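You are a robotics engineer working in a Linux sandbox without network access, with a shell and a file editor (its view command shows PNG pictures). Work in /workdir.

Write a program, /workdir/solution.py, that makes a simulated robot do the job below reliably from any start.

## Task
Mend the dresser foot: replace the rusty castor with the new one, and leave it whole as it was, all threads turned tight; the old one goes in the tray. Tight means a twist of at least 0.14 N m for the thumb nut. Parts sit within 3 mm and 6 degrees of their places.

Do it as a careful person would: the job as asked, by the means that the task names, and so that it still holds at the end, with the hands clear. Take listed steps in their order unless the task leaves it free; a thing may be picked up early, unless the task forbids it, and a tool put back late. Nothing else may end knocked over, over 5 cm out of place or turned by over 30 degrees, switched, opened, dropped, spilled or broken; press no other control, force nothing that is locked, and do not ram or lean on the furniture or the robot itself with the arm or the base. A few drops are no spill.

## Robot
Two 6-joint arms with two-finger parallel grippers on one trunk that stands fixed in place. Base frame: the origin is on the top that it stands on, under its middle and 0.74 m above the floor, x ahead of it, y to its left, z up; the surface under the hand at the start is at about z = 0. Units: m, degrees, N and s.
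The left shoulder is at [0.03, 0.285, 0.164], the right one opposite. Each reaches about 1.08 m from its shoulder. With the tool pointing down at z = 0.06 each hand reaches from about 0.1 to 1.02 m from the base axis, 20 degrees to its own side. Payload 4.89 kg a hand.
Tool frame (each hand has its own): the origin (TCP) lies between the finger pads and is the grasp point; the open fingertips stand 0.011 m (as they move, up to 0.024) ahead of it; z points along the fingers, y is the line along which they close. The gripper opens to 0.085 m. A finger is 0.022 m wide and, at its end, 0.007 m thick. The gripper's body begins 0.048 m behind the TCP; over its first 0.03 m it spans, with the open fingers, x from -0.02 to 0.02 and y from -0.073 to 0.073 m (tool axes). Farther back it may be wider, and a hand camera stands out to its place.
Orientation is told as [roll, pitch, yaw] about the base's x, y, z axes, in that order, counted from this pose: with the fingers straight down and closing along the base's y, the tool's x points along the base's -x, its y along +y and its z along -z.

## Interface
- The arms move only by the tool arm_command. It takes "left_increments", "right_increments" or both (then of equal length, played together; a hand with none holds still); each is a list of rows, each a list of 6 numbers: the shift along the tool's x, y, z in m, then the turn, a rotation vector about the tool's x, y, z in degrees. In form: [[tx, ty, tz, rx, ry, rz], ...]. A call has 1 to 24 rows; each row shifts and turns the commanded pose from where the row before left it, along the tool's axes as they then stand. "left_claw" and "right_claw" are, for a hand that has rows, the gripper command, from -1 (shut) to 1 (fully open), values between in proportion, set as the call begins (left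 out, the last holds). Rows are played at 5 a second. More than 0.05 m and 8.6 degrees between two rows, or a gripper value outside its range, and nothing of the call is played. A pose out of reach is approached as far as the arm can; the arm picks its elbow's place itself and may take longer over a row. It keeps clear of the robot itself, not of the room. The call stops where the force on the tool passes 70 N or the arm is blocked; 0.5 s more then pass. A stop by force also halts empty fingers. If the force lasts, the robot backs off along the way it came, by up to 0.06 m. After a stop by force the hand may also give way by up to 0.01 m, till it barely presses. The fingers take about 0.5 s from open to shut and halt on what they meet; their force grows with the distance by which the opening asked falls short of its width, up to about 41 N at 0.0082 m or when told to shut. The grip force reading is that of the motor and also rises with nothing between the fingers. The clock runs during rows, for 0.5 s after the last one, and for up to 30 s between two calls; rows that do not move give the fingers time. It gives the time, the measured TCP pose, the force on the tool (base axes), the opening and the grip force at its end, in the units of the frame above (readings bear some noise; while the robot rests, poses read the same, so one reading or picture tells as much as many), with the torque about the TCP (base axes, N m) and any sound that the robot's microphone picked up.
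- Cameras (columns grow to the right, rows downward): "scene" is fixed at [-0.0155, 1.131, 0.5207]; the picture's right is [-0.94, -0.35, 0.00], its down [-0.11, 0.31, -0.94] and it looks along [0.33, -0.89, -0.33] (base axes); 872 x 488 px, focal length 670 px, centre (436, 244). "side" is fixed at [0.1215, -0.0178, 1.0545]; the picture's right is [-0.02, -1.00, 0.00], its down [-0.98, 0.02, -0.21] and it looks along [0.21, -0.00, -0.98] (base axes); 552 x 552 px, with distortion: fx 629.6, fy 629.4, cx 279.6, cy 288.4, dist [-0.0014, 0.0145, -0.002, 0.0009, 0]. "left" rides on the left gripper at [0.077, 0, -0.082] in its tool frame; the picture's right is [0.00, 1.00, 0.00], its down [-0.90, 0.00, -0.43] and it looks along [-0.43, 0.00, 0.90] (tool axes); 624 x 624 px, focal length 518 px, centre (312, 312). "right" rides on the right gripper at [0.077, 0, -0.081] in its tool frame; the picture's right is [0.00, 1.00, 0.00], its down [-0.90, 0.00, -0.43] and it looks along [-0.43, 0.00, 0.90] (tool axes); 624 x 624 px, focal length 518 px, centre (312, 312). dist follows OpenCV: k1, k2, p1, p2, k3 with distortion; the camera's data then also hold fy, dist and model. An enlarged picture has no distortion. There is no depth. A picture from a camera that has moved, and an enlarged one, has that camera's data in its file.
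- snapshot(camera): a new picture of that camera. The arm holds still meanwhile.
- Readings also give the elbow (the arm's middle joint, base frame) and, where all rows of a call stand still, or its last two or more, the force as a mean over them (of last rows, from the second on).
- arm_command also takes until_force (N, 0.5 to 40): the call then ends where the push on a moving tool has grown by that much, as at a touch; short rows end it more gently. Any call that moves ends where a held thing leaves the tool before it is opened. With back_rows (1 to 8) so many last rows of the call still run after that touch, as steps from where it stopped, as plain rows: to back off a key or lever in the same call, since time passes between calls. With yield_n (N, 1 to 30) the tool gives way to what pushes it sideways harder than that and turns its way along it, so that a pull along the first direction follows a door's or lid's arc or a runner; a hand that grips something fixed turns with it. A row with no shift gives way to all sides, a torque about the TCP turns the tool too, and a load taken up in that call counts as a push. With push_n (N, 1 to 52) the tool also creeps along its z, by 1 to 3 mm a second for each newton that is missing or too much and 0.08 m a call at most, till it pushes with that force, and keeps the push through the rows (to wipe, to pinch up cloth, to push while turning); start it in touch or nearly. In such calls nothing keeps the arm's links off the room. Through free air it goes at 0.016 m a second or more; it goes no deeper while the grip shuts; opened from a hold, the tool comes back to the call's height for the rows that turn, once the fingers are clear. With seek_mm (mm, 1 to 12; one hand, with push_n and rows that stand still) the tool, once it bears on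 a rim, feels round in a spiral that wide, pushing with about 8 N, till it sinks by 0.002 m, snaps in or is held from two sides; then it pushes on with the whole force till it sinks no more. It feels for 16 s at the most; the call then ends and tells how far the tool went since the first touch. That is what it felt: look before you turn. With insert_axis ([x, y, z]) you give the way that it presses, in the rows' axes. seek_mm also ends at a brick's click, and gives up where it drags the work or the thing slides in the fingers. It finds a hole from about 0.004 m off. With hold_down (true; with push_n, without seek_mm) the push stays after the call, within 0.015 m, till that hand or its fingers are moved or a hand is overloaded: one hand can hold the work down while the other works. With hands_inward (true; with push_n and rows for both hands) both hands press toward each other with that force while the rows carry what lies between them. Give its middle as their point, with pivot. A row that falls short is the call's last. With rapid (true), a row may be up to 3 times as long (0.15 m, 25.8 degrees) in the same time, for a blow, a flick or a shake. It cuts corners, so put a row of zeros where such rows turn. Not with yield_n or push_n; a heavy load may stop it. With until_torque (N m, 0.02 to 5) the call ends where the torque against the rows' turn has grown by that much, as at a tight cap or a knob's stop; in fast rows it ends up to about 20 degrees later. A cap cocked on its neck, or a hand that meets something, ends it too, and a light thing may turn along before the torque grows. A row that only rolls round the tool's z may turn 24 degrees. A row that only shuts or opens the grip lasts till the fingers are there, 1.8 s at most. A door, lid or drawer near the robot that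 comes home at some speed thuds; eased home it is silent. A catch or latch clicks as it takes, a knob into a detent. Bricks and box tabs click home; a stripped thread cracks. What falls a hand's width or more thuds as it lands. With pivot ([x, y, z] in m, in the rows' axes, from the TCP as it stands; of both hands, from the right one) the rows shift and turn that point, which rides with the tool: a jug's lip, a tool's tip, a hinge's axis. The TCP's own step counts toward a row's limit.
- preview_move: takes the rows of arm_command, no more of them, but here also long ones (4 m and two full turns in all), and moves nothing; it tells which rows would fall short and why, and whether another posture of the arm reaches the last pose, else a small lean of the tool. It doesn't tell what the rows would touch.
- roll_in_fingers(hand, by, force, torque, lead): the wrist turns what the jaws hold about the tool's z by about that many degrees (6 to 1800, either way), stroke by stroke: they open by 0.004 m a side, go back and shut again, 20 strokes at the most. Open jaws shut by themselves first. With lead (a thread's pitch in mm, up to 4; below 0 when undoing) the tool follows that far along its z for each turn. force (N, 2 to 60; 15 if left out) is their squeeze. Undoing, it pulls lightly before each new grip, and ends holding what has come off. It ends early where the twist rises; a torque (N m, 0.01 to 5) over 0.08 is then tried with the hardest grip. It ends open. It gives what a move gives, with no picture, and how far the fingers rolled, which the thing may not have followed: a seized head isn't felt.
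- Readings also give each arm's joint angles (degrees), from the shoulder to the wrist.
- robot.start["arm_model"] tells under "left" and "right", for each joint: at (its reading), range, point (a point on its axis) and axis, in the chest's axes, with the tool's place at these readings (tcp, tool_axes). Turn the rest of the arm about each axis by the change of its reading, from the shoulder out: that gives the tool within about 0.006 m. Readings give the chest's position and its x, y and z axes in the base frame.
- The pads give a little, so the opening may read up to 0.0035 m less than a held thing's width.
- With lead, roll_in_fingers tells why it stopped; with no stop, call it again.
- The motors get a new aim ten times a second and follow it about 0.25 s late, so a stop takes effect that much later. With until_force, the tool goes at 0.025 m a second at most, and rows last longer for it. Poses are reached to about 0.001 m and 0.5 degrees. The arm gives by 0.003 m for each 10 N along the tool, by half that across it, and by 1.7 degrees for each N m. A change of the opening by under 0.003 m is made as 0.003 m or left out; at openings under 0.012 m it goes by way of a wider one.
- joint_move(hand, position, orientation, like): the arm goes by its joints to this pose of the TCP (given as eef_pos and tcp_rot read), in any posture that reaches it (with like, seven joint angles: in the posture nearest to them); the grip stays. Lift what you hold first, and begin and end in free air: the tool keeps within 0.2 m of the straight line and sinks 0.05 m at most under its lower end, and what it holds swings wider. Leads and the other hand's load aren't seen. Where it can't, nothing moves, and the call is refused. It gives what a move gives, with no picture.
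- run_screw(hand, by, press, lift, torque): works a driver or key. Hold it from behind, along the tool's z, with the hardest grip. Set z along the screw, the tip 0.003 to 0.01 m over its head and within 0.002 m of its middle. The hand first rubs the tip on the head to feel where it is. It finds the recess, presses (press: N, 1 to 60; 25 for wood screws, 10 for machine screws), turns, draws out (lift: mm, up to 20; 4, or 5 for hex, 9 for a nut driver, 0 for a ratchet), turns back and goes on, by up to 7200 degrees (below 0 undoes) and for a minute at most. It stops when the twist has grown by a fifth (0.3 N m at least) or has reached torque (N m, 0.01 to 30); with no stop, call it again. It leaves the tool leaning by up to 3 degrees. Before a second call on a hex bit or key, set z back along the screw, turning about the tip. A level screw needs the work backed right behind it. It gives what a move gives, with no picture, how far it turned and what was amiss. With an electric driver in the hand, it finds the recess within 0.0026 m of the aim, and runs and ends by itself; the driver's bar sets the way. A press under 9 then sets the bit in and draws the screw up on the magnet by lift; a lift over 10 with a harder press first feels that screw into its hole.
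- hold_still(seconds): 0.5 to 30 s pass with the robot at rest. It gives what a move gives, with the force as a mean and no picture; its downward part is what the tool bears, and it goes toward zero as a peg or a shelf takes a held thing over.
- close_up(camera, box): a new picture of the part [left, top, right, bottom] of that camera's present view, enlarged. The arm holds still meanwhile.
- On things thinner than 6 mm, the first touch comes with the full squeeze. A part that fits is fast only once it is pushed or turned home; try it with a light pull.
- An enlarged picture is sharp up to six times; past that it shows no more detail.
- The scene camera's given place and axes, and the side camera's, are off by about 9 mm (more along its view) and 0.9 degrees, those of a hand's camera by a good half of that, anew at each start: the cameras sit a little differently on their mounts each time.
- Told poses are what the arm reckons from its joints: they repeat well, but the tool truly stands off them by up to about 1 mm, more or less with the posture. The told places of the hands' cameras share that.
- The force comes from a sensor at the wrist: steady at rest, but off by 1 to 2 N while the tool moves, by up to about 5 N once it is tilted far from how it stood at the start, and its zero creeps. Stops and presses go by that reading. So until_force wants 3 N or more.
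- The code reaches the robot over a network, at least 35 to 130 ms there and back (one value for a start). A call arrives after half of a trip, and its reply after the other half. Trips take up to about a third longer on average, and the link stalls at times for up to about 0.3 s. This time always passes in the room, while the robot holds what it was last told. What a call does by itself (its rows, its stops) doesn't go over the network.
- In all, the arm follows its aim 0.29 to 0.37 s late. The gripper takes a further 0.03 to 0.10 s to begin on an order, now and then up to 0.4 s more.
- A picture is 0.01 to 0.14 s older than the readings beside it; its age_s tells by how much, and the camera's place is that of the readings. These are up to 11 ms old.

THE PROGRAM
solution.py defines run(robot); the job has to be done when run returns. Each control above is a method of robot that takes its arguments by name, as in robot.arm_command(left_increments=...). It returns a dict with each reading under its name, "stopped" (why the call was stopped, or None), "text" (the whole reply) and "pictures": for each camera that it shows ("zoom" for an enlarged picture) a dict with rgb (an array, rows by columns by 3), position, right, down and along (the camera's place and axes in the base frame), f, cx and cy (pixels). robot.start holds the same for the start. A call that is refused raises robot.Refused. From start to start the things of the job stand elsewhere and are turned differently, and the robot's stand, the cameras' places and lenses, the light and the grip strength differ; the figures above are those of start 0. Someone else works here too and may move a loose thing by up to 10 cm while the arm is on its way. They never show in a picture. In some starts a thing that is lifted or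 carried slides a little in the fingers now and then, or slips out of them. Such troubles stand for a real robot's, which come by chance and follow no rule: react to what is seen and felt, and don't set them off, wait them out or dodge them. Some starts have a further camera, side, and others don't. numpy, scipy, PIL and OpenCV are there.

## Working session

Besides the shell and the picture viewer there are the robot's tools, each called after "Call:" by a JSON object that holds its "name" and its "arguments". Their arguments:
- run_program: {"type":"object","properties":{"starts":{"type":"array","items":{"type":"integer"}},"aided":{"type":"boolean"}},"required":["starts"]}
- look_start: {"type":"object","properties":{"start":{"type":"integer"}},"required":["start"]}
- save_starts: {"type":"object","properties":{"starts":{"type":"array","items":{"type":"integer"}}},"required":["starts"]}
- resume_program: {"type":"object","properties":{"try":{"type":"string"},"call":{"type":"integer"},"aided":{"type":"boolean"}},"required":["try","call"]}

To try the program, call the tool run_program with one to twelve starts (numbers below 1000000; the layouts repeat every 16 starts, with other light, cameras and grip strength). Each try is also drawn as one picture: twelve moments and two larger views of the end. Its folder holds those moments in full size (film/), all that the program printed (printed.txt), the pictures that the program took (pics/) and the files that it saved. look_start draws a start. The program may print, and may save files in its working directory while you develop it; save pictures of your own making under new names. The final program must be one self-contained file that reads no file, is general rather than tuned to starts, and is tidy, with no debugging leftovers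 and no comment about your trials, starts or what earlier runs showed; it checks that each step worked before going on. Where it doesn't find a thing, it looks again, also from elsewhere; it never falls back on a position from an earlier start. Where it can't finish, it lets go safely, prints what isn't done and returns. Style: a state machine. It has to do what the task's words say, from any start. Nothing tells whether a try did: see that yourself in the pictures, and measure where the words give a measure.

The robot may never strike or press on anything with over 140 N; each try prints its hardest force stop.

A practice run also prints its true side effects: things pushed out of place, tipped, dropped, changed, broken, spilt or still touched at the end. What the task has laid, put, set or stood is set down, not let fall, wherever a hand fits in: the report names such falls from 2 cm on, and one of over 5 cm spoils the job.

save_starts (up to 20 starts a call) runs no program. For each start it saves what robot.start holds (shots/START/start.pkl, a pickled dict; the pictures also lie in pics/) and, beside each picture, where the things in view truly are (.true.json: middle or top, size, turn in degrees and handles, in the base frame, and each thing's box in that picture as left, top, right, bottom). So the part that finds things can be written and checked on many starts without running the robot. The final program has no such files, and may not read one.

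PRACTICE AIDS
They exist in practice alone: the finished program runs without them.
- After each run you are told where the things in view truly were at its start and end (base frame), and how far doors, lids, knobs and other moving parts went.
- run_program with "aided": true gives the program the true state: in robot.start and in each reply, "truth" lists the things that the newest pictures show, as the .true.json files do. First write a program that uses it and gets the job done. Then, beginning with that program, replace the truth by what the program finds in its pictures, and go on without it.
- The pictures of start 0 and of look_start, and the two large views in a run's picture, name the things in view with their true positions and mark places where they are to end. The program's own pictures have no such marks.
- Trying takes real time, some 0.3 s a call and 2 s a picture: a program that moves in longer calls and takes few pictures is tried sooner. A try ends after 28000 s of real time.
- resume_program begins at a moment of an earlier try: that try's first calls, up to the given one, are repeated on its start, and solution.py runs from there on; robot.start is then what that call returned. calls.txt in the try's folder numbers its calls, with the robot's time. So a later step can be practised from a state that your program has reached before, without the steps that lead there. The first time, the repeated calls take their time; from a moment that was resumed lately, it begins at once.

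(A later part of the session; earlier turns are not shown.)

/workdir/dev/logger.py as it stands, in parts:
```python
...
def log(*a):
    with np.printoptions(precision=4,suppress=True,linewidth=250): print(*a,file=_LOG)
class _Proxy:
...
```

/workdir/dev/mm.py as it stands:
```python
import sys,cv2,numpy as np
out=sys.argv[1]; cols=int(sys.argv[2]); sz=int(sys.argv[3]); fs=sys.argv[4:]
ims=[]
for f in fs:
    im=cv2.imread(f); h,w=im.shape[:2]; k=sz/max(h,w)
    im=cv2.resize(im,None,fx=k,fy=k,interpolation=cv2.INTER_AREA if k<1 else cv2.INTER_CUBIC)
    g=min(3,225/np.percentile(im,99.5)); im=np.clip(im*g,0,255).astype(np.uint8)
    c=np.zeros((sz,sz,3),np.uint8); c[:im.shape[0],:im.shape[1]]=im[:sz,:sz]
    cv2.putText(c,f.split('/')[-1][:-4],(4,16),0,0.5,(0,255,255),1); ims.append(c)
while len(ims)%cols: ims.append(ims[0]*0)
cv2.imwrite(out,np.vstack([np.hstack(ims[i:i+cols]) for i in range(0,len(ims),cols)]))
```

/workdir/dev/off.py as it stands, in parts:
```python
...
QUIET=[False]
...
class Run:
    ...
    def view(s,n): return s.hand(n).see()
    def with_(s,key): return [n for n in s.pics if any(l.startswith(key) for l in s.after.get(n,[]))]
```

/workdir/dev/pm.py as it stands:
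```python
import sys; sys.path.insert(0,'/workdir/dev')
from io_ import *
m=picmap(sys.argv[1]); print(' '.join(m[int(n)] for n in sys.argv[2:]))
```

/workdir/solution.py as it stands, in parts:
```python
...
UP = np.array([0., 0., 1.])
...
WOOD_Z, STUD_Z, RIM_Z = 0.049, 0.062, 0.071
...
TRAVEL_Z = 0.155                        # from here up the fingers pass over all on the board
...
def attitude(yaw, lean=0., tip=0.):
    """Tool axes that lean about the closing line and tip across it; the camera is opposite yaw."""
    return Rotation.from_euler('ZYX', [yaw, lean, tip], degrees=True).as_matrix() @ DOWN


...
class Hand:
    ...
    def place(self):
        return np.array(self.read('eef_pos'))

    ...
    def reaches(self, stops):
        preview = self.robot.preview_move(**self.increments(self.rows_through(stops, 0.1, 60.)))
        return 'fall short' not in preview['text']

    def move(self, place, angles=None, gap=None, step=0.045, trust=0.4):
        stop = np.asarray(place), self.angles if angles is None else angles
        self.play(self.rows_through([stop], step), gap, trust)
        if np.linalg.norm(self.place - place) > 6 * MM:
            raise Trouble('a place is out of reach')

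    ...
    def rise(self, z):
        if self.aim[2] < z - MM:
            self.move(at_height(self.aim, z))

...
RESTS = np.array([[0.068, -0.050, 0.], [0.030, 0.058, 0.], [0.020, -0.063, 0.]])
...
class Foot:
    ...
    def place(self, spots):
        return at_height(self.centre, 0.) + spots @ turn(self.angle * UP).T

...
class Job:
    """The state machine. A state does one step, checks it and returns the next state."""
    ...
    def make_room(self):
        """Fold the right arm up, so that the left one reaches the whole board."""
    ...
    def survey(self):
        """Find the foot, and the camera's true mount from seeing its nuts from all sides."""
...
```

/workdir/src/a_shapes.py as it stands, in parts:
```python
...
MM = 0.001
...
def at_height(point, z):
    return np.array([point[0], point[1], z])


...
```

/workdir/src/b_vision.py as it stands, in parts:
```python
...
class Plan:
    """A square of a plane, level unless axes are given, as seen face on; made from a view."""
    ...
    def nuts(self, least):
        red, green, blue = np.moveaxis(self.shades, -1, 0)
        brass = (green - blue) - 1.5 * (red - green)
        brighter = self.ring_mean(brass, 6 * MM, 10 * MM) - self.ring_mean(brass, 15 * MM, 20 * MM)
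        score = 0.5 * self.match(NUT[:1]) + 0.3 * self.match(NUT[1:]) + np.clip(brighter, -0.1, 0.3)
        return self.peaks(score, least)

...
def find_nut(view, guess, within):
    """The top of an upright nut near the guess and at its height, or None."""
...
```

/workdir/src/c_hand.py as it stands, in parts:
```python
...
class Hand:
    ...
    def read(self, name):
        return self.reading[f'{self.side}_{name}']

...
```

```bash
cd /workdir && python3 dev/dg.py runs/016_start3/log.txt 228 250 -c -t | cut -c1-250; grep -m1 -A0 "TRUTH" <(sed -n '310,330p' runs/016_start3/log.txt); python3 - <<'E'
import json,glob
f=sorted(glob.glob('/workdir/shots/3/pics/*.true.json'))[0]
print(open(f).read()[:2500])
E
```

```text
#228 t419.4 L9r claw: -0.718 until_torque: 0.15 0.3303 -0.1658 0.0895 0.2 0.0 -50.6 F -3.1 2.0 0.9 T 0.04 0.12 -0.09 g 0.0231 35.1 
#229 t420.7 L3r  0.3303 -0.1658 0.0895 0.2 -0.1 -50.8 F 0.16 -0.23 -2.48 T 0.03 0.09 -0.03 g 0.0231 34.6 
#230 t422.0 L3r  0.3303 -0.1658 0.0895 0.2 -0.1 -50.8 F 0.78 -0.46 -5.52 T 0.04 0.12 -0.04 g 0.0231 34.7 
  PULL held -5.52 0.0 0.0
#231 t422.9 L1r  0.3303 -0.1658 0.0895 0.2 -0.1 -50.8 F 0.0 0.5 0.4 T 0.03 0.1 -0.01 g 0.0231 34.5 
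#232 t424.9 L5r claw: -0.247 0.3303 -0.1659 0.0895 0.1 -0.2 -141.0 F 0.2 -0.1 0.0 T 0.06 0.04 0.0 g 0.0324 0.1 
#233 t428.4 L9r claw: -0.718 until_torque: 0.15 0.3303 -0.1658 0.0897 0.2 0.0 -50.7 F 0.4 0.1 2.4 T 0.04 0.04 -0.02 g 0.0231 34.7 
#234 t429.7 L3r  0.3302 -0.1658 0.0904 0.2 0.0 -50.9 F 0.33 0.1 -0.68 T 0.01 0.06 -0.03 g 0.0231 34.8 
#235 t431.1 L3r  0.3305 -0.1659 0.0916 0.2 0.0 -50.9 F 0.21 0.0 -0.88 T 0.01 0.07 -0.02 g 0.0231 34.4 
#236 t432.4 L3r  0.3302 -0.1659 0.0922 0.2 0.0 -50.9 F 0.27 -0.17 -0.89 T 0.03 0.05 -0.03 g 0.0231 34.5 
#237 t433.7 L3r  0.3305 -0.1659 0.0938 0.2 0.0 -50.9 F 0.37 0.02 -0.77 T -0.03 0.08 -0.04 g 0.0231 34.8 
  PULL free -0.77 0.0
@237 STATE lay_nut
  SECTOR -144.0 -48.0
  WAY -107.0 5.7 10.0
#238 t434.9 L2r until_force: 5.0 0.3303 -0.1657 0.0992 0.2 0.0 -50.9 F 0.4 -0.2 -1.1 T 0.04 0.08 -0.02 g 0.0231 34.5 
#239 t436.2 L3r  0.3304 -0.1658 0.0997 0.1 0.0 -106.7 F 0.2 0.2 -1.0 T -0.01 0.05 -0.03 g 0.0231 34.4 
#240 t437.8 L11r until_force: 3.0 0.3531 -0.168 0.0995 0.0 0.0 -106.8 F 0.1 0.2 -0.2 T -0.02 0.01 -0.03 g 0.0123 0.0 row 6 : the held thing left the tool
@240 TROUBLE lay_nut there is nothing between the fingers
@240 STATE let_go
#241 t439.3 L3r claw: np.float64(-0.153) 0.3531 -0.168 0.0994 0.1 0.0 -106.8 F 0.01 0.05 -0.18 T -0.03 0.02 -0.02 g 0.0363 0.1 
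#242 t440.4 L2r  0.3529 -0.168 0.1551 0.1 0.0 -106.8 F 0.5 -0.1 -0.5 T 0.01 0.09 -0.02 g 0.0363 0.1 
@242 STATE choose
#244 t444.8 L18r claw: 1.0 0.3846 -0.1138 0.2216 0.0 25.5 0.1 F 0.6 0.2 -1.3 T 0.05 0.13 -0.02 g 0.0852 0.2 
   T#245 dresser foot [0.373, -0.101, 0.04] -81.0; nut [0.359, -0.172, 0.061] -107.0 tilt90
  WOOD 0.86 [-0.001 -0.0003 0. ] 9.1
  PLATE 0.85 0.85 [0.0001 0.0002 -0.0015] [0.3314 0.3779 -0.0533]
  FORK 0.0 0.71
  FOOT [0.3497 -0.1134 0.049 ] 9.1
@245 STATE fetch_stray_nut
#247 t446.7 L2r claw: 1.0 0.3855 -0.1676 0.2719 0.0 25.6 0.1 F 0.6 0.4 -1.4 T 0.05 0.15 -0.01 g 0.0852 0.0 
#250 t449.1 L7r claw: 1.0 0.3764 -0.1442 0.2727 -0.3 25.6 45.0 F 0.6 -0.1 -0.2 T 0.09 0.07 -0.07 g 0.0852 0.0 
   TRUTH [('dresser foot', [0.373, -0.101, 0.04], -81.0, 0), ('new castor', [0.179, -0.303, 0.014], 105.0, 0), ('nut', [0.424, -0.152, 0.057], -59.0, 0), ('nut', [0.372, -0.052, 0.057], -45.0, 0), ('nut', [0.359, -0.172, 0.061], -107.0, 90), ('rusty castor', [0.364, -0.111, 0.054], -81.0, 0), ('rusty fork', [0.349, -0.113, 0.067], 0.0, ''), ('new fork', [0.193, -0.299, 0.027], -0.0, ''), ('tray', [0.267, 0.149, 0.023], -88.0, 0)]
{"time_s": 0.0, "things": [{"name": "dresser foot", "centre": [0.375, -0.1, 0.04], "size": [0.198, 0.178, 0.062], "yaw": -81.0, "tilt": 0, "foot_top_z": [0.009, 0.071], "box": [0, 0, 232, 43]}, {"name": "new castor", "centre": [0.179, -0.302, 0.014], "size": [0.125, 0.112, 0.009], "yaw": 105.0, "tilt": 0, "foot_top_z": [0.009, 0.018]}, {"name": "thumb nut", "centre": [0.408, -0.105, 0.06], "size": [0.025, 0.025, 0.015], "yaw": -81.0, "tilt": 0, "foot_top_z": [0.052, 0.067]}, {"name": "thumb nut", "centre": [0.317, -0.069, 0.06], "size": [0.025, 0.025, 0.015], "yaw": -81.0, "tilt": 0, "foot_top_z": [0.052, 0.067]}, {"name": "thumb nut", "centre":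 [0.332, -0.165, 0.06], "size": [0.025, 0.025, 0.015], "yaw": -81.0, "tilt": 0, "foot_top_z": [0.052, 0.067]}, {"name": "rusty castor", "centre": [0.366, -0.111, 0.054], "size": [0.125, 0.112, 0.009], "yaw": -81.0, "tilt": 0, "foot_top_z": [0.049, 0.058]}, {"name": "scrap tray", "top": [0.267, 0.15, 0.013], "size": [0.184, 0.174], "yaw": -88.0}, {"name": "dresser foot leaflet", "centre": [0.651, -0.081, 0.133], "size": [0.42, 0.193, 0.265], "yaw": -87.0, "tilt": 0, "foot_top_z": [0.0, 0.265], "box": [0, 174, 512, 624]}, {"name": "rusty castor wheel", "centre": [0.343, -0.114, 0.09], "moves": "turns", "axis": [0.15, -0.99, 0.0], "pivot": [0.343, -0.115, 0.09], "now": -0.0, "shut_open": [0.0, 360.0]}, {"name": "rusty castor fork", "centre": [0.352, -0.113, 0.067], "moves": "turns", "axis": [0.0, 0.0, 1.0], "pivot": [0.353, -0.113, 0.061], "now": 0.0, "shut_open": [0.0, 360.0]}, {"name": "castor work board", "centre": [0.332, -0.093, 0.005], "size": [0.82, 0.34, 0.009], "yaw": -88.0, "tilt": 0, "foot_top_z": [0.0, 0.009], "box": [0, 0, 624, 107]}, {"name": "tray", "centre": [0.267, 0.15, 0.023], "size": [0.19, 0.18, 0.028], "yaw": -88.0, "tilt": 0, "foot_top_z": [0.009, 0.037]}]}
```

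```bash
cd /workdir && python3 dev/mm.py /tmp/m1.png 3 520 $(python3 dev/pm.py runs/016_start3 245 248 251) $(python3 dev/pm.py runs/016_start11 677 698 712) && grep -n "tilt90\|, 90)\|, 9[0-9])\|, 180)\|, 17[0-9])" -l runs/01[3-6]*/log.txt
```

```text
runs/016_start11/log.txt
runs/016_start3/log.txt
```

View /tmp/m1.png

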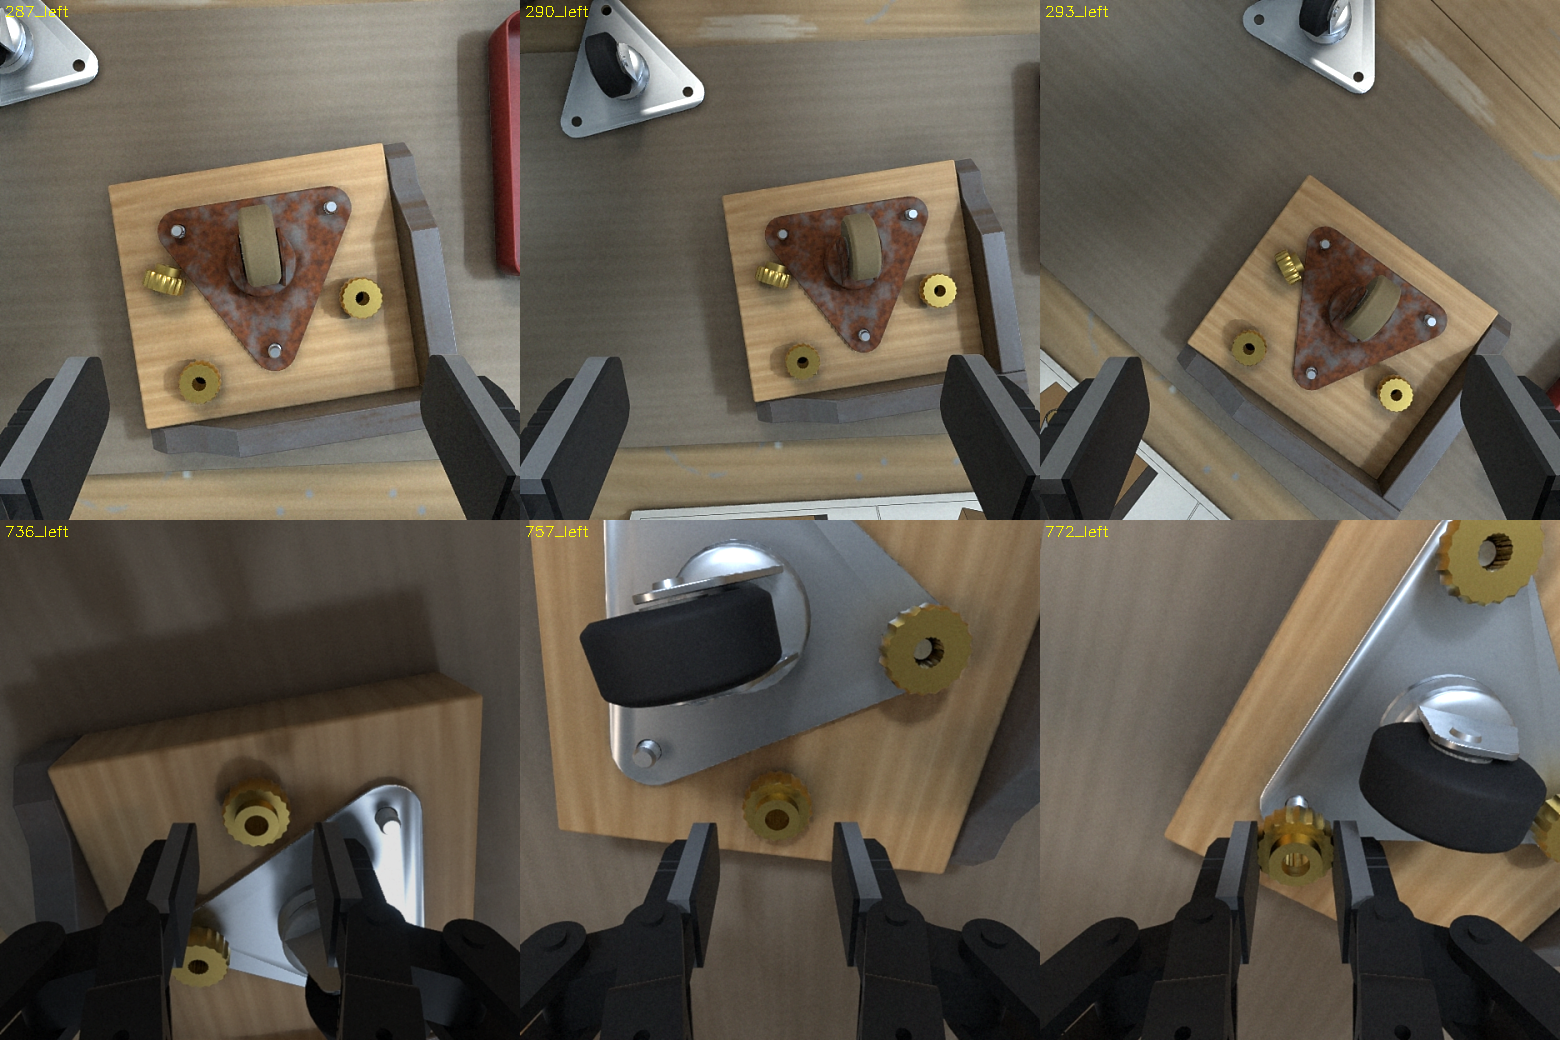

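```bash
cd /workdir && for s in 8 15 5 13 17; do echo == $s; python3 dev/dg.py runs/016_start$s/log.txt 300 520 -t | grep "INJECT\|TROUBLE\|T#.*new castor" | cut -c1-230 | head -14; done
```

```text
== 8
  INJECT [0.3082 -0.0783 0.1314]
@361 TROUBLE bring_to_foot there is nothing between the fingers
   T#367 new castor [0.245, -0.066, 0.063] -98.0 tilt104; new fork  -4.1
@485 TROUBLE take_new_castor a castor cannot be seen
== 15
  INJECT [0.3226 -0.0017 0.1311]
@318 TROUBLE bring_to_foot there is nothing between the fingers
   T#323 new castor [0.285, -0.021, 0.063] -71.0 tilt104
@451 TROUBLE take_new_castor a castor cannot be seen
== 5
   T#300 new castor [0.358, 0.014, 0.067] -94.0 tilt5; nut [0.379, 0.005, 0.057] -134.0 tilt5; new fork  7.0
@300 TROUBLE bring_to_foot the plate of the held castor is not seen
@301 TROUBLE set_castor_down there is nothing between the fingers
   T#306 new castor [0.355, 0.011, 0.066] -94.0 tilt10; nut [0.377, 0.004, 0.058] -134.0 tilt10; new fork  4.3
   T#325 new castor [0.37, 0.022, 0.088] -86.0 tilt1; nut [0.378, 0.004, 0.057] -134.0
   T#328 new castor [0.339, 0.018, 0.071] -86.0
@332 TROUBLE seat_castor the load does not come all the way down
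   T#343 new castor [0.231, -0.236, 0.014] -86.0
  INJECT [0.2736 -0.1147 0.1323]
@364 TROUBLE bring_to_foot there is nothing between the fingers
   T#369 new castor [0.303, -0.134, 0.014] -80.0; new fork  6.5
   T#388 new castor [0.368, 0.024, 0.088] -87.0
   T#390 new castor [0.339, 0.017, 0.071] -86.0
@396 TROUBLE seat_castor the load does not come all the way down
== 13
   T#305 new castor [0.302, -0.018, 0.028] -119.0 tilt25; nut [0.366, 0.068, 0.057] -150.0; new fork  -7.2
  INJECT [0.3064 0.0183 0.1333]
@325 TROUBLE bring_to_foot there is nothing between the fingers
   T#330 new castor [0.316, -0.035, 0.014] -105.0; rusty castor [0.319, 0.287, 0.018] -128.0; new fork  -15.0
   T#349 new castor [0.397, 0.091, 0.088] -111.0
   T#353 new castor [0.372, 0.109, 0.072] -111.0
@359 TROUBLE seat_castor the load does not come all the way down
   T#369 new castor [0.32, -0.04, 0.014] -113.0; new fork  -13.1
   T#388 new castor [0.397, 0.093, 0.088] -110.0
   T#392 new castor [0.373, 0.11, 0.072] -111.0
   T#400 new castor [0.372, 0.108, 0.072] -111.0 tilt1
@402 TROUBLE seat_castor the load does not come all the way down
   T#412 new castor [0.323, -0.044, 0.014] -112.0
   T#431 new castor [0.398, 0.093, 0.089] -111.0
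== 17
  INJECT [0.2914 -0.1662 0.1318]
@355 TROUBLE bring_to_foot there is nothing between the fingers
   T#361 new castor [0.324, -0.21, 0.027] -112.0 tilt24; new fork  -8.5
  INJECT [0.3232 -0.1484 0.1303]
   T#383 dresser foot [0.368, -0.013, 0.04] -80.0; new castor [0.368, -0.049, 0.063] -69.0 tilt12; nut [0.43, -0.023, 0.057] 125.0; nut [0.366, 0.035, 0.057] -43.0; nut [0.363, -0.009, 0.058] -97.0 tilt12; new fork  -24.3
@383 TROUBLE bring_to_foot the plate of the held castor is not seen
   T#390 new castor [0.368, -0.049, 0.063] -69.0 tilt14; nut [0.363, -0.009, 0.058] -98.0 tilt14
   T#412 new castor [0.388, -0.029, 0.089] -78.0 tilt1; nut [0.361, -0.007, 0.057] -97.0
   T#416 new castor [0.359, -0.024, 0.071] -79.0
@422 TROUBLE seat_castor the load does not come all the way down
   T#433 new castor [0.302, -0.342, 0.014] -80.0
   T#453 new castor [0.387, -0.031, 0.089] -81.0
   T#457 new castor [0.359, -0.024, 0.072] -80.0
@461 TROUBLE seat_castor the load does not come all the way down
```

```bash
cd /workdir && python3 dev/mm.py /tmp/m1.png 3 520 $(python3 dev/pm.py runs/016_start8 367 370 373) $(python3 dev/pm.py runs/016_start15 323 326 329); ls runs/016_start8/film | head -20
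```

```text
00_0s.png
01_244s.png
02_920s.png
03_2170s.png
04_3312s.png
05_5046s.png
06_8045s.png
07_9895s.png
08_12184s.png
09_14967s.png
10_18393s.png
11_22325s.png
```

View /tmp/m1.png

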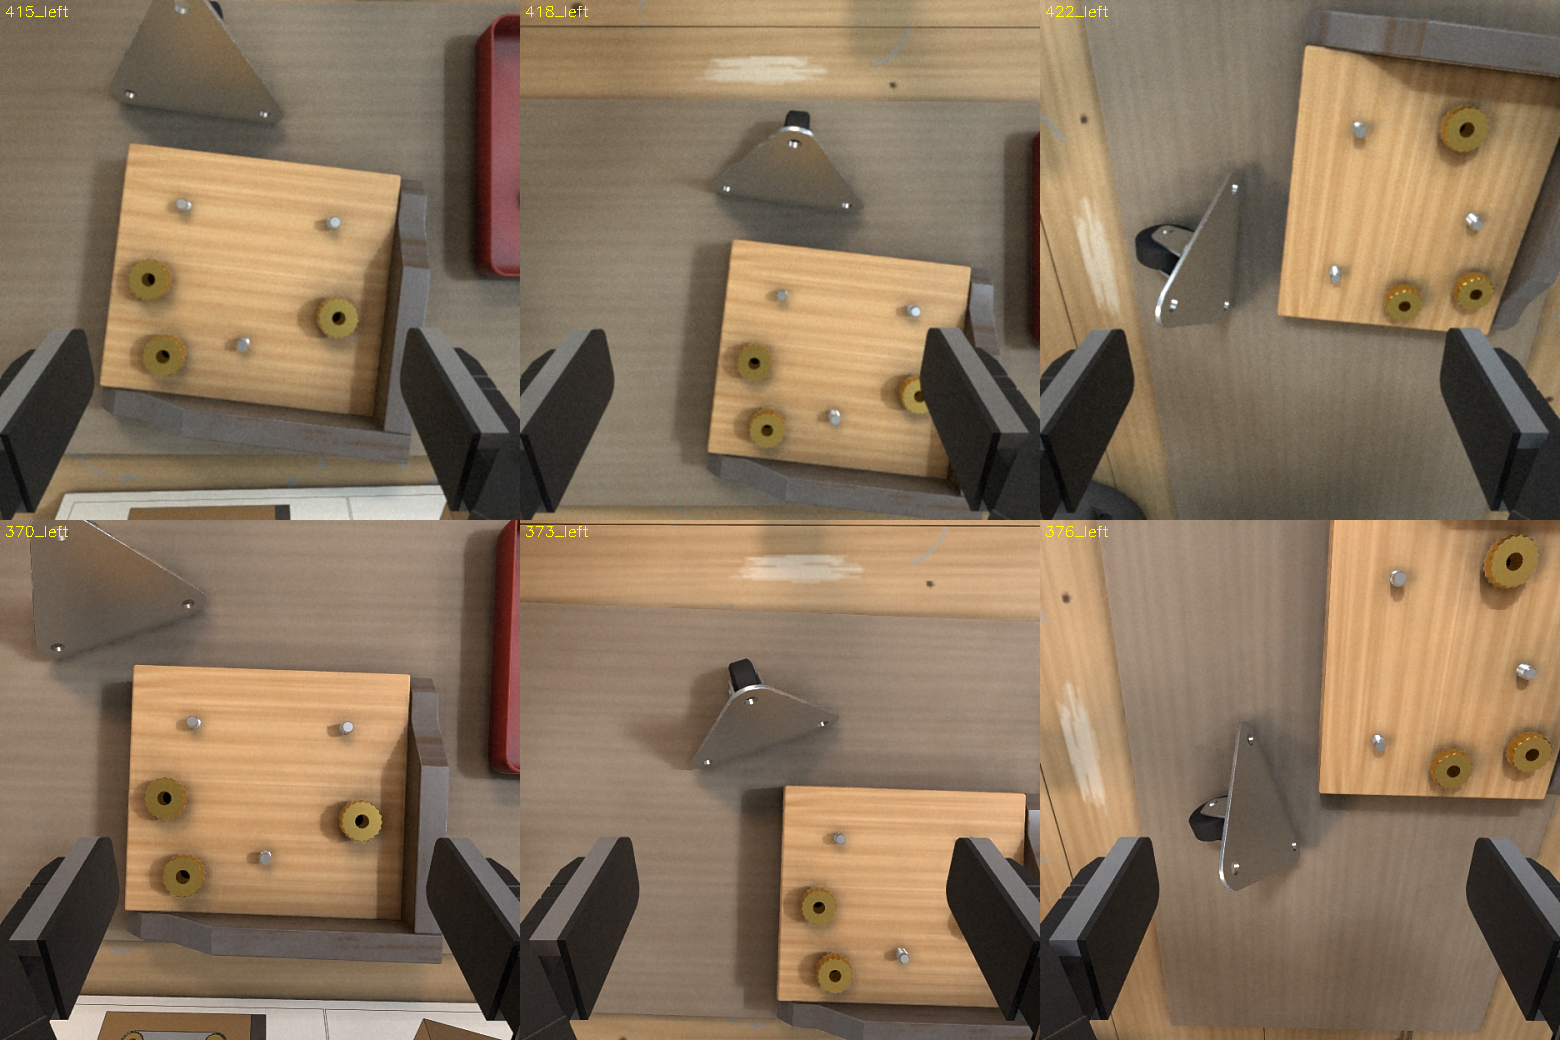

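```bash
cd /workdir && grep -n "held thing left" runs/01[3-6]*/log.txt | sed 's/F \[.*g / g /' | cut -c1-190; python3 - <<'E'
import sys; sys.path.insert(0,'/workdir/dev')
exec(open('/workdir/dev/off.py').read())
r=Run('016_start3'); ims=[]
for n in (245,248,251,254,257,260):
    if n not in r.pics: continue
    v=r.view(n); p=Plan(v,np.array([0.359,-0.172,0.061]),0.025,0.125*MM)
    im=np.clip((np.exp(p.shades)-8)*1.2,0,255).astype(np.uint8)[...,::-1].copy(); ims.append(im); print(n,v.position)
r=Run('016_start11'); i2=[]
for n in (677,698,712,718):
    t=[e for e in r.truth[n] if e[0]=='nut' and e[3]>170][0]
    v=r.view(n); p=Plan(v,np.array(t[1])+[0,0,.0075],0.025,0.125*MM)
    i2.append(np.clip((np.exp(p.shades)-8)*2,0,255).astype(np.uint8)[...,::-1].copy())
cv2.imwrite('/tmp/m1.png',np.vstack([np.hstack(ims[:4]),np.hstack(i2)]))
E
```

```text
runs/013_start3/log.txt:567:#427 t705.0 L3r  [0.3916, -0.1076, 0.098] [0.1, 0.1, -165.7]  g left the tool; the commanded pose is now the measured one
runs/014_start0/log.txt:531:#364 t553.5 L4r {'until_force': 5.0} [0.3496, 0.049, 0.0947] [0.2, 0.0, -55.1]  g left the tool; the commanded pose is now the measured one
runs/014_start0/log.txt:852:#589 t901.1 L3r  [0.3506, 0.0504, 0.0942] [0.5, -0.2, -59.1]  g left the tool; the commanded pose is now the measured one
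runs/014_start0/log.txt:915:#624 t942.1 L4r {'until_force': 5.0} [0.4035, 0.072, 0.0946] [0.4, -0.2, -58.9]  g left the tool; the commanded pose is now the measured one
runs/015_start0/log.txt:295:#233 t409.4 L11r {'until_force': 3.0} [0.3779, -0.0658, 0.0995] [0.0, 0.0, -89.6]  g left the tool; the commanded pose is now the measured one
runs/015_start19/log.txt:208:#164 t294.3 L11r {'until_force': 3.0} [0.4231, -0.1431, 0.0998] [0.0, -0.2, 7.0]  g left the tool; the commanded pose is now the measured one
runs/015_start19/log.txt:238:#180 t311.2 L5r {'until_force': 3.0} [0.4179, -0.1323, 0.0998] [-0.3, -0.1, -12.1]  g left the tool; the commanded pose is now the measured one
runs/016_start3/log.txt:303:#240 t437.8 L11r {'until_force': 3.0} [0.3531, -0.168, 0.0995] [0.0, 0.0, -106.8]  g left the tool; the commanded pose is now the measured one
245 [ 0.3476101  -0.1165079   0.32719822]
248 [ 0.34910836 -0.17050756  0.37780404]
251 [ 0.35216726 -0.17116624  0.37841997]
254 [ 0.34959418 -0.17099553  0.49770147]
257 [ 0.34803686 -0.16856655  0.43769823]
260 [ 0.35467843 -0.17113347  0.49849633]
```

View /tmp/m1.png

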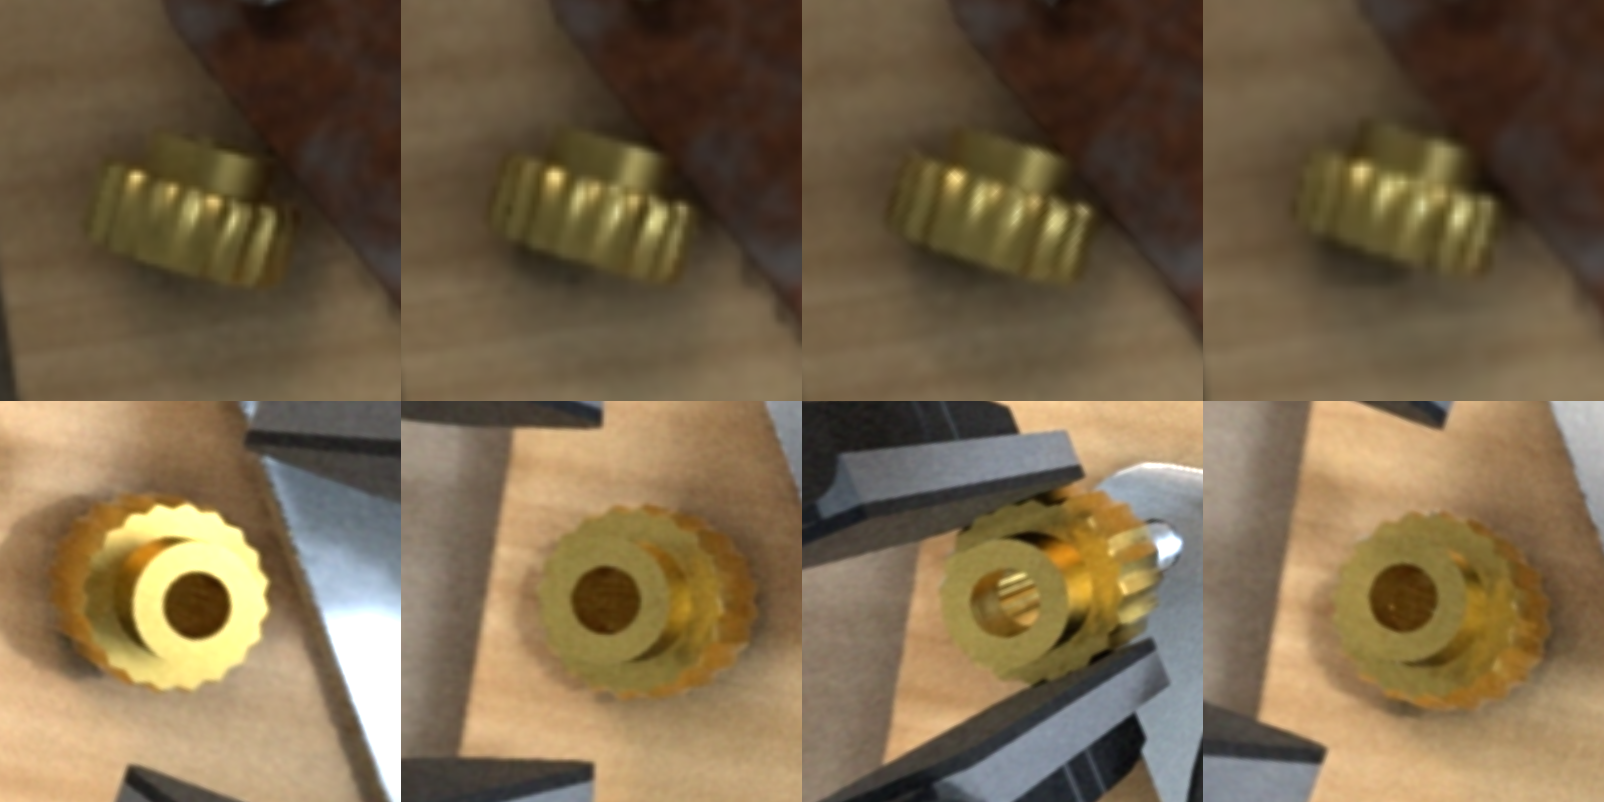

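```bash
cd /workdir && for f in runs/01[45]_start*/log.txt; do n=$(grep -c TROUBLE $f); [ $n -gt 0 ] && { echo "== $f"; python3 dev/dg.py $f -s | head -6; }; done; python3 dev/dg.py runs/015_start9/log.txt -c -t | grep -B14 -A6 -m1 "TROUBLE" | cut -c1-200
```

```text
== runs/014_start0/log.txt
@259 TROUBLE put_in_tray the plate of the held castor is not seen
@287 TROUBLE put_in_tray the castor does not come all the way down
@364 TROUBLE take_nut there is nothing between the fingers
@469 TROUBLE tighten_nut the nut binds before it is down
@547 TROUBLE lay_nut a nut is not where it was
@589 TROUBLE take_nut there is nothing between the fingers
== runs/014_start10/log.txt
@281 TROUBLE take_new_castor there is nothing between the fingers
@303 TROUBLE bring_to_foot the studs are not where they were
== runs/014_start14/log.txt
@422 TROUBLE start_nut the thread does not take the nut
== runs/014_start3/log.txt
@307 TROUBLE take_nut the nut has slid in the fingers
== runs/014_start7/log.txt
@305 TROUBLE take_nut the nut has slid in the fingers
@324 TROUBLE take_nut the nut has slid in the fingers
== runs/015_start0/log.txt
@233 TROUBLE lay_nut there is nothing between the fingers
== runs/015_start11/log.txt
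@271 TROUBLE put_in_tray there is nothing underneath
== runs/015_start12/log.txt
@236 TROUBLE lay_nut the load does not come all the way down
@291 TROUBLE put_in_tray the plate of the held castor is not seen
@379 TROUBLE start_nut the thread does not take the nut
@577 TROUBLE start_nut the thread does not take the nut
@711 TROUBLE inspect a castor cannot be seen
@780 TROUBLE inspect a castor cannot be seen
== runs/015_start19/log.txt
@164 TROUBLE lay_nut there is nothing between the fingers
@180 TROUBLE lay_nut there is nothing between the fingers
== runs/015_start2/log.txt
@493 TROUBLE start_nut the thread does not take the nut
== runs/015_start4/log.txt
@260 TROUBLE put_in_tray there is nothing underneath
@301 TROUBLE take_old_castor a castor cannot be seen
@337 TROUBLE take_old_castor a castor cannot be seen
@373 TROUBLE take_old_castor a castor cannot be seen
@457 TROUBLE start_nut the thread does not take the nut
@753 TROUBLE inspect a castor cannot be seen
== runs/015_start6/log.txt
@241 TROUBLE lay_nut the load does not come all the way down
@310 TROUBLE take_new_castor there is nothing between the fingers
== runs/015_start9/log.txt
@292 TROUBLE bring_to_foot there is nothing between the fingers
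#281 t449.6 L4r claw: 1.0 0.2498 -0.1968 0.1643 -0.1 25.7 0.2 F 1.0 0.5 0.3 T -0.03 0.12 0.03 g 0.0853 0.0 
  PLATE 0.9 0.99 [0.0004 0.0007 -0.0006] [-0.1392 0.4367 0.7043]
  CASTOR [0.216 -0.1963 0.0078] -131.3 48.0 0.77
  GRASP 48.0 0.0 -239.1009
#284 t452.5 L7r claw: 0.176 0.2205 -0.1921 0.1557 0.0 -0.2 48.1 F 0.1 0.7 -0.4 T -0.08 0.0 0.01 g 0.0504 0.1 
#285 t453.4 L1r  0.2205 -0.1914 0.1107 0.1 -0.2 47.9 F 0.1 0.8 -0.2 T -0.1 0.01 0.02 g 0.0504 0.0 
  PLATE 0.86 0.92 [-0.0003 0.0001 0.001 ] [-0.3644 0.2659 -0.0121]
#287 t456.4 L11r until_force: 5.0 0.2203 -0.1913 0.0558 0.1 -0.2 47.9 F -0.1 0.8 0.2 T -0.11 -0.01 0.02 g 0.0504 0.1 
#288 t457.9 L3r claw: -0.718 0.2203 -0.1913 0.056 0.1 -0.1 47.9 F -0.18 0.74 0.66 T -0.09 -0.21 0.02 g 0.0248 42.2 
#289 t458.9 L2r until_force: 10.0 0.2204 -0.1919 0.0636 0.0 -0.2 47.9 F 0.1 0.6 -2.7 T -0.07 0.0 0.01 g 0.0248 42.3 
@289 STATE bring_to_foot
#290 t464.4 L24r  0.2183 -0.173 0.0649 -0.1 -0.5 -143.6 F -0.2 0.8 0.3 T -0.11 0.08 0.0 g 0.0248 42.1 
#291 t466.3 L6r  0.2175 -0.1679 0.065 -0.1 -0.6 168.7 F -0.6 0.5 0.3 T 0.05 -0.1 0.02 g 0.0248 42.0 
#292 t467.6 L3r  0.2176 -0.1679 0.1266 -0.1 -0.5 168.8 F 0.0 0.6 -0.5 T -0.07 -0.01 0.0 g 0.014 2.7 
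@292 TROUBLE bring_to_foot there is nothing between the fingers
@292 STATE recover
@292 STATE let_go
#293 t469.3 L3r claw: np.float64(-0.153) 0.2174 -0.1677 0.1255 -0.1 -0.6 168.8 F 0.04 0.75 -0.54 T -0.09 0.0 -0.01 g 0.0364 0.1 
#294 t470.1 L1r  0.2176 -0.1679 0.1549 -0.1 -0.5 168.8 F 0.1 0.5 -0.4 T -0.06 0.0 0.0 g 0.0364 0.0 
@294 STATE choose
#296 t475.8 L24r claw: 1.0 0.3123 0.035 0.2175 -0.4 24.5 -7.7 F 0.2 0.5 -0.4 T -0.04 0.05 0.03 g 0.0853 0.0 
```

```bash
cd /workdir && grep -c CAUGHT runs/01[56]*/log.txt | tr '\n' ' '; cat > /tmp/t1.py <<'E'
exec(open('/workdir/dev/off.py').read())
QUIET[0]=True
tot=miss=0
for d in sorted(glob.glob('/workdir/runs/015_start*')):
    r=Run(d.split('/')[-1])
    for n in r.with_('FOOT'):
        if n not in r.truth: continue
        v=r.view(n)
        for t in r.truth[n]:
            if t[0]=='nut' and abs(t[1][2]-0.057)<0.0015:
                g=at_height(t[1],0.064); top=find_nut(v,g,4*MM); tot+=1
                if top is None: miss+=1; print(d[-8:],n,t,[round(float(s),2) for p,s in Plan(v,g,0.024,0.6*MM).nuts(0.2)][:2])
print(tot,miss)
E
time python3 /tmp/t1.py
```

```text
runs/015_start0/log.txt:0 runs/015_start1/log.txt:0 runs/015_start11/log.txt:0 runs/015_start12/log.txt:0 runs/015_start13/log.txt:0 runs/015_start15/log.txt:0 runs/015_start19/log.txt:0 runs/015_start2/log.txt:0 runs/015_start4/log.txt:0 runs/015_start6/log.txt:0 runs/015_start8/log.txt:0 runs/015_start9/log.txt:0 runs/016_start11/log.txt:0 runs/016_start13/log.txt:0 runs/016_start14/log.txt:0 runs/016_start15/log.txt:0 runs/016_start17/log.txt:0 runs/016_start3/log.txt:0 runs/016_start4/log.txt:0 runs/016_start5/log.txt:0 runs/016_start7/log.txt:0 runs/016_start8/log.txt:0 225 0
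real	0m8.063s
user	0m7.263s
sys	0m0.491s
```

```bash
cd /workdir && cat > /tmp/probe.py <<'E'

def run(robot):
    job=Job(_Proxy(robot)); job.make_room(); h=job.hand
    tr=[t for t in robot.start['truth'] if t['name']=='dresser foot']
    job.survey(); f=job.foot
    out=[]
    for k in (2,0,1):
        rest=f.place(at_height(RESTS[k],WOOD_Z+0.013))
        h.rise(TRAVEL_Z); h.move(at_height(rest,0.17),(-40.,0.,0.))
        for lean in (50.,62.,75.):
            row=''
            for yaw in range(-240,121,20):
                ax=attitude(yaw,lean); p=rest-0.018*ax[:,2]
                ok=h.reaches([(at_height(p,0.17),(yaw,0.,0.)),(at_height(p,0.17),(yaw,lean,0.)),(p-0.01*UP,(yaw,lean,0.))])
                row+='#' if ok else '.'
            log('REACH',k,rest[:2],lean,row)
E
cat src/*.py dev/logger.py /tmp/probe.py > solution.py; python3 -c "import ast;ast.parse(open('solution.py').read())"
```

```text
(no output)
```

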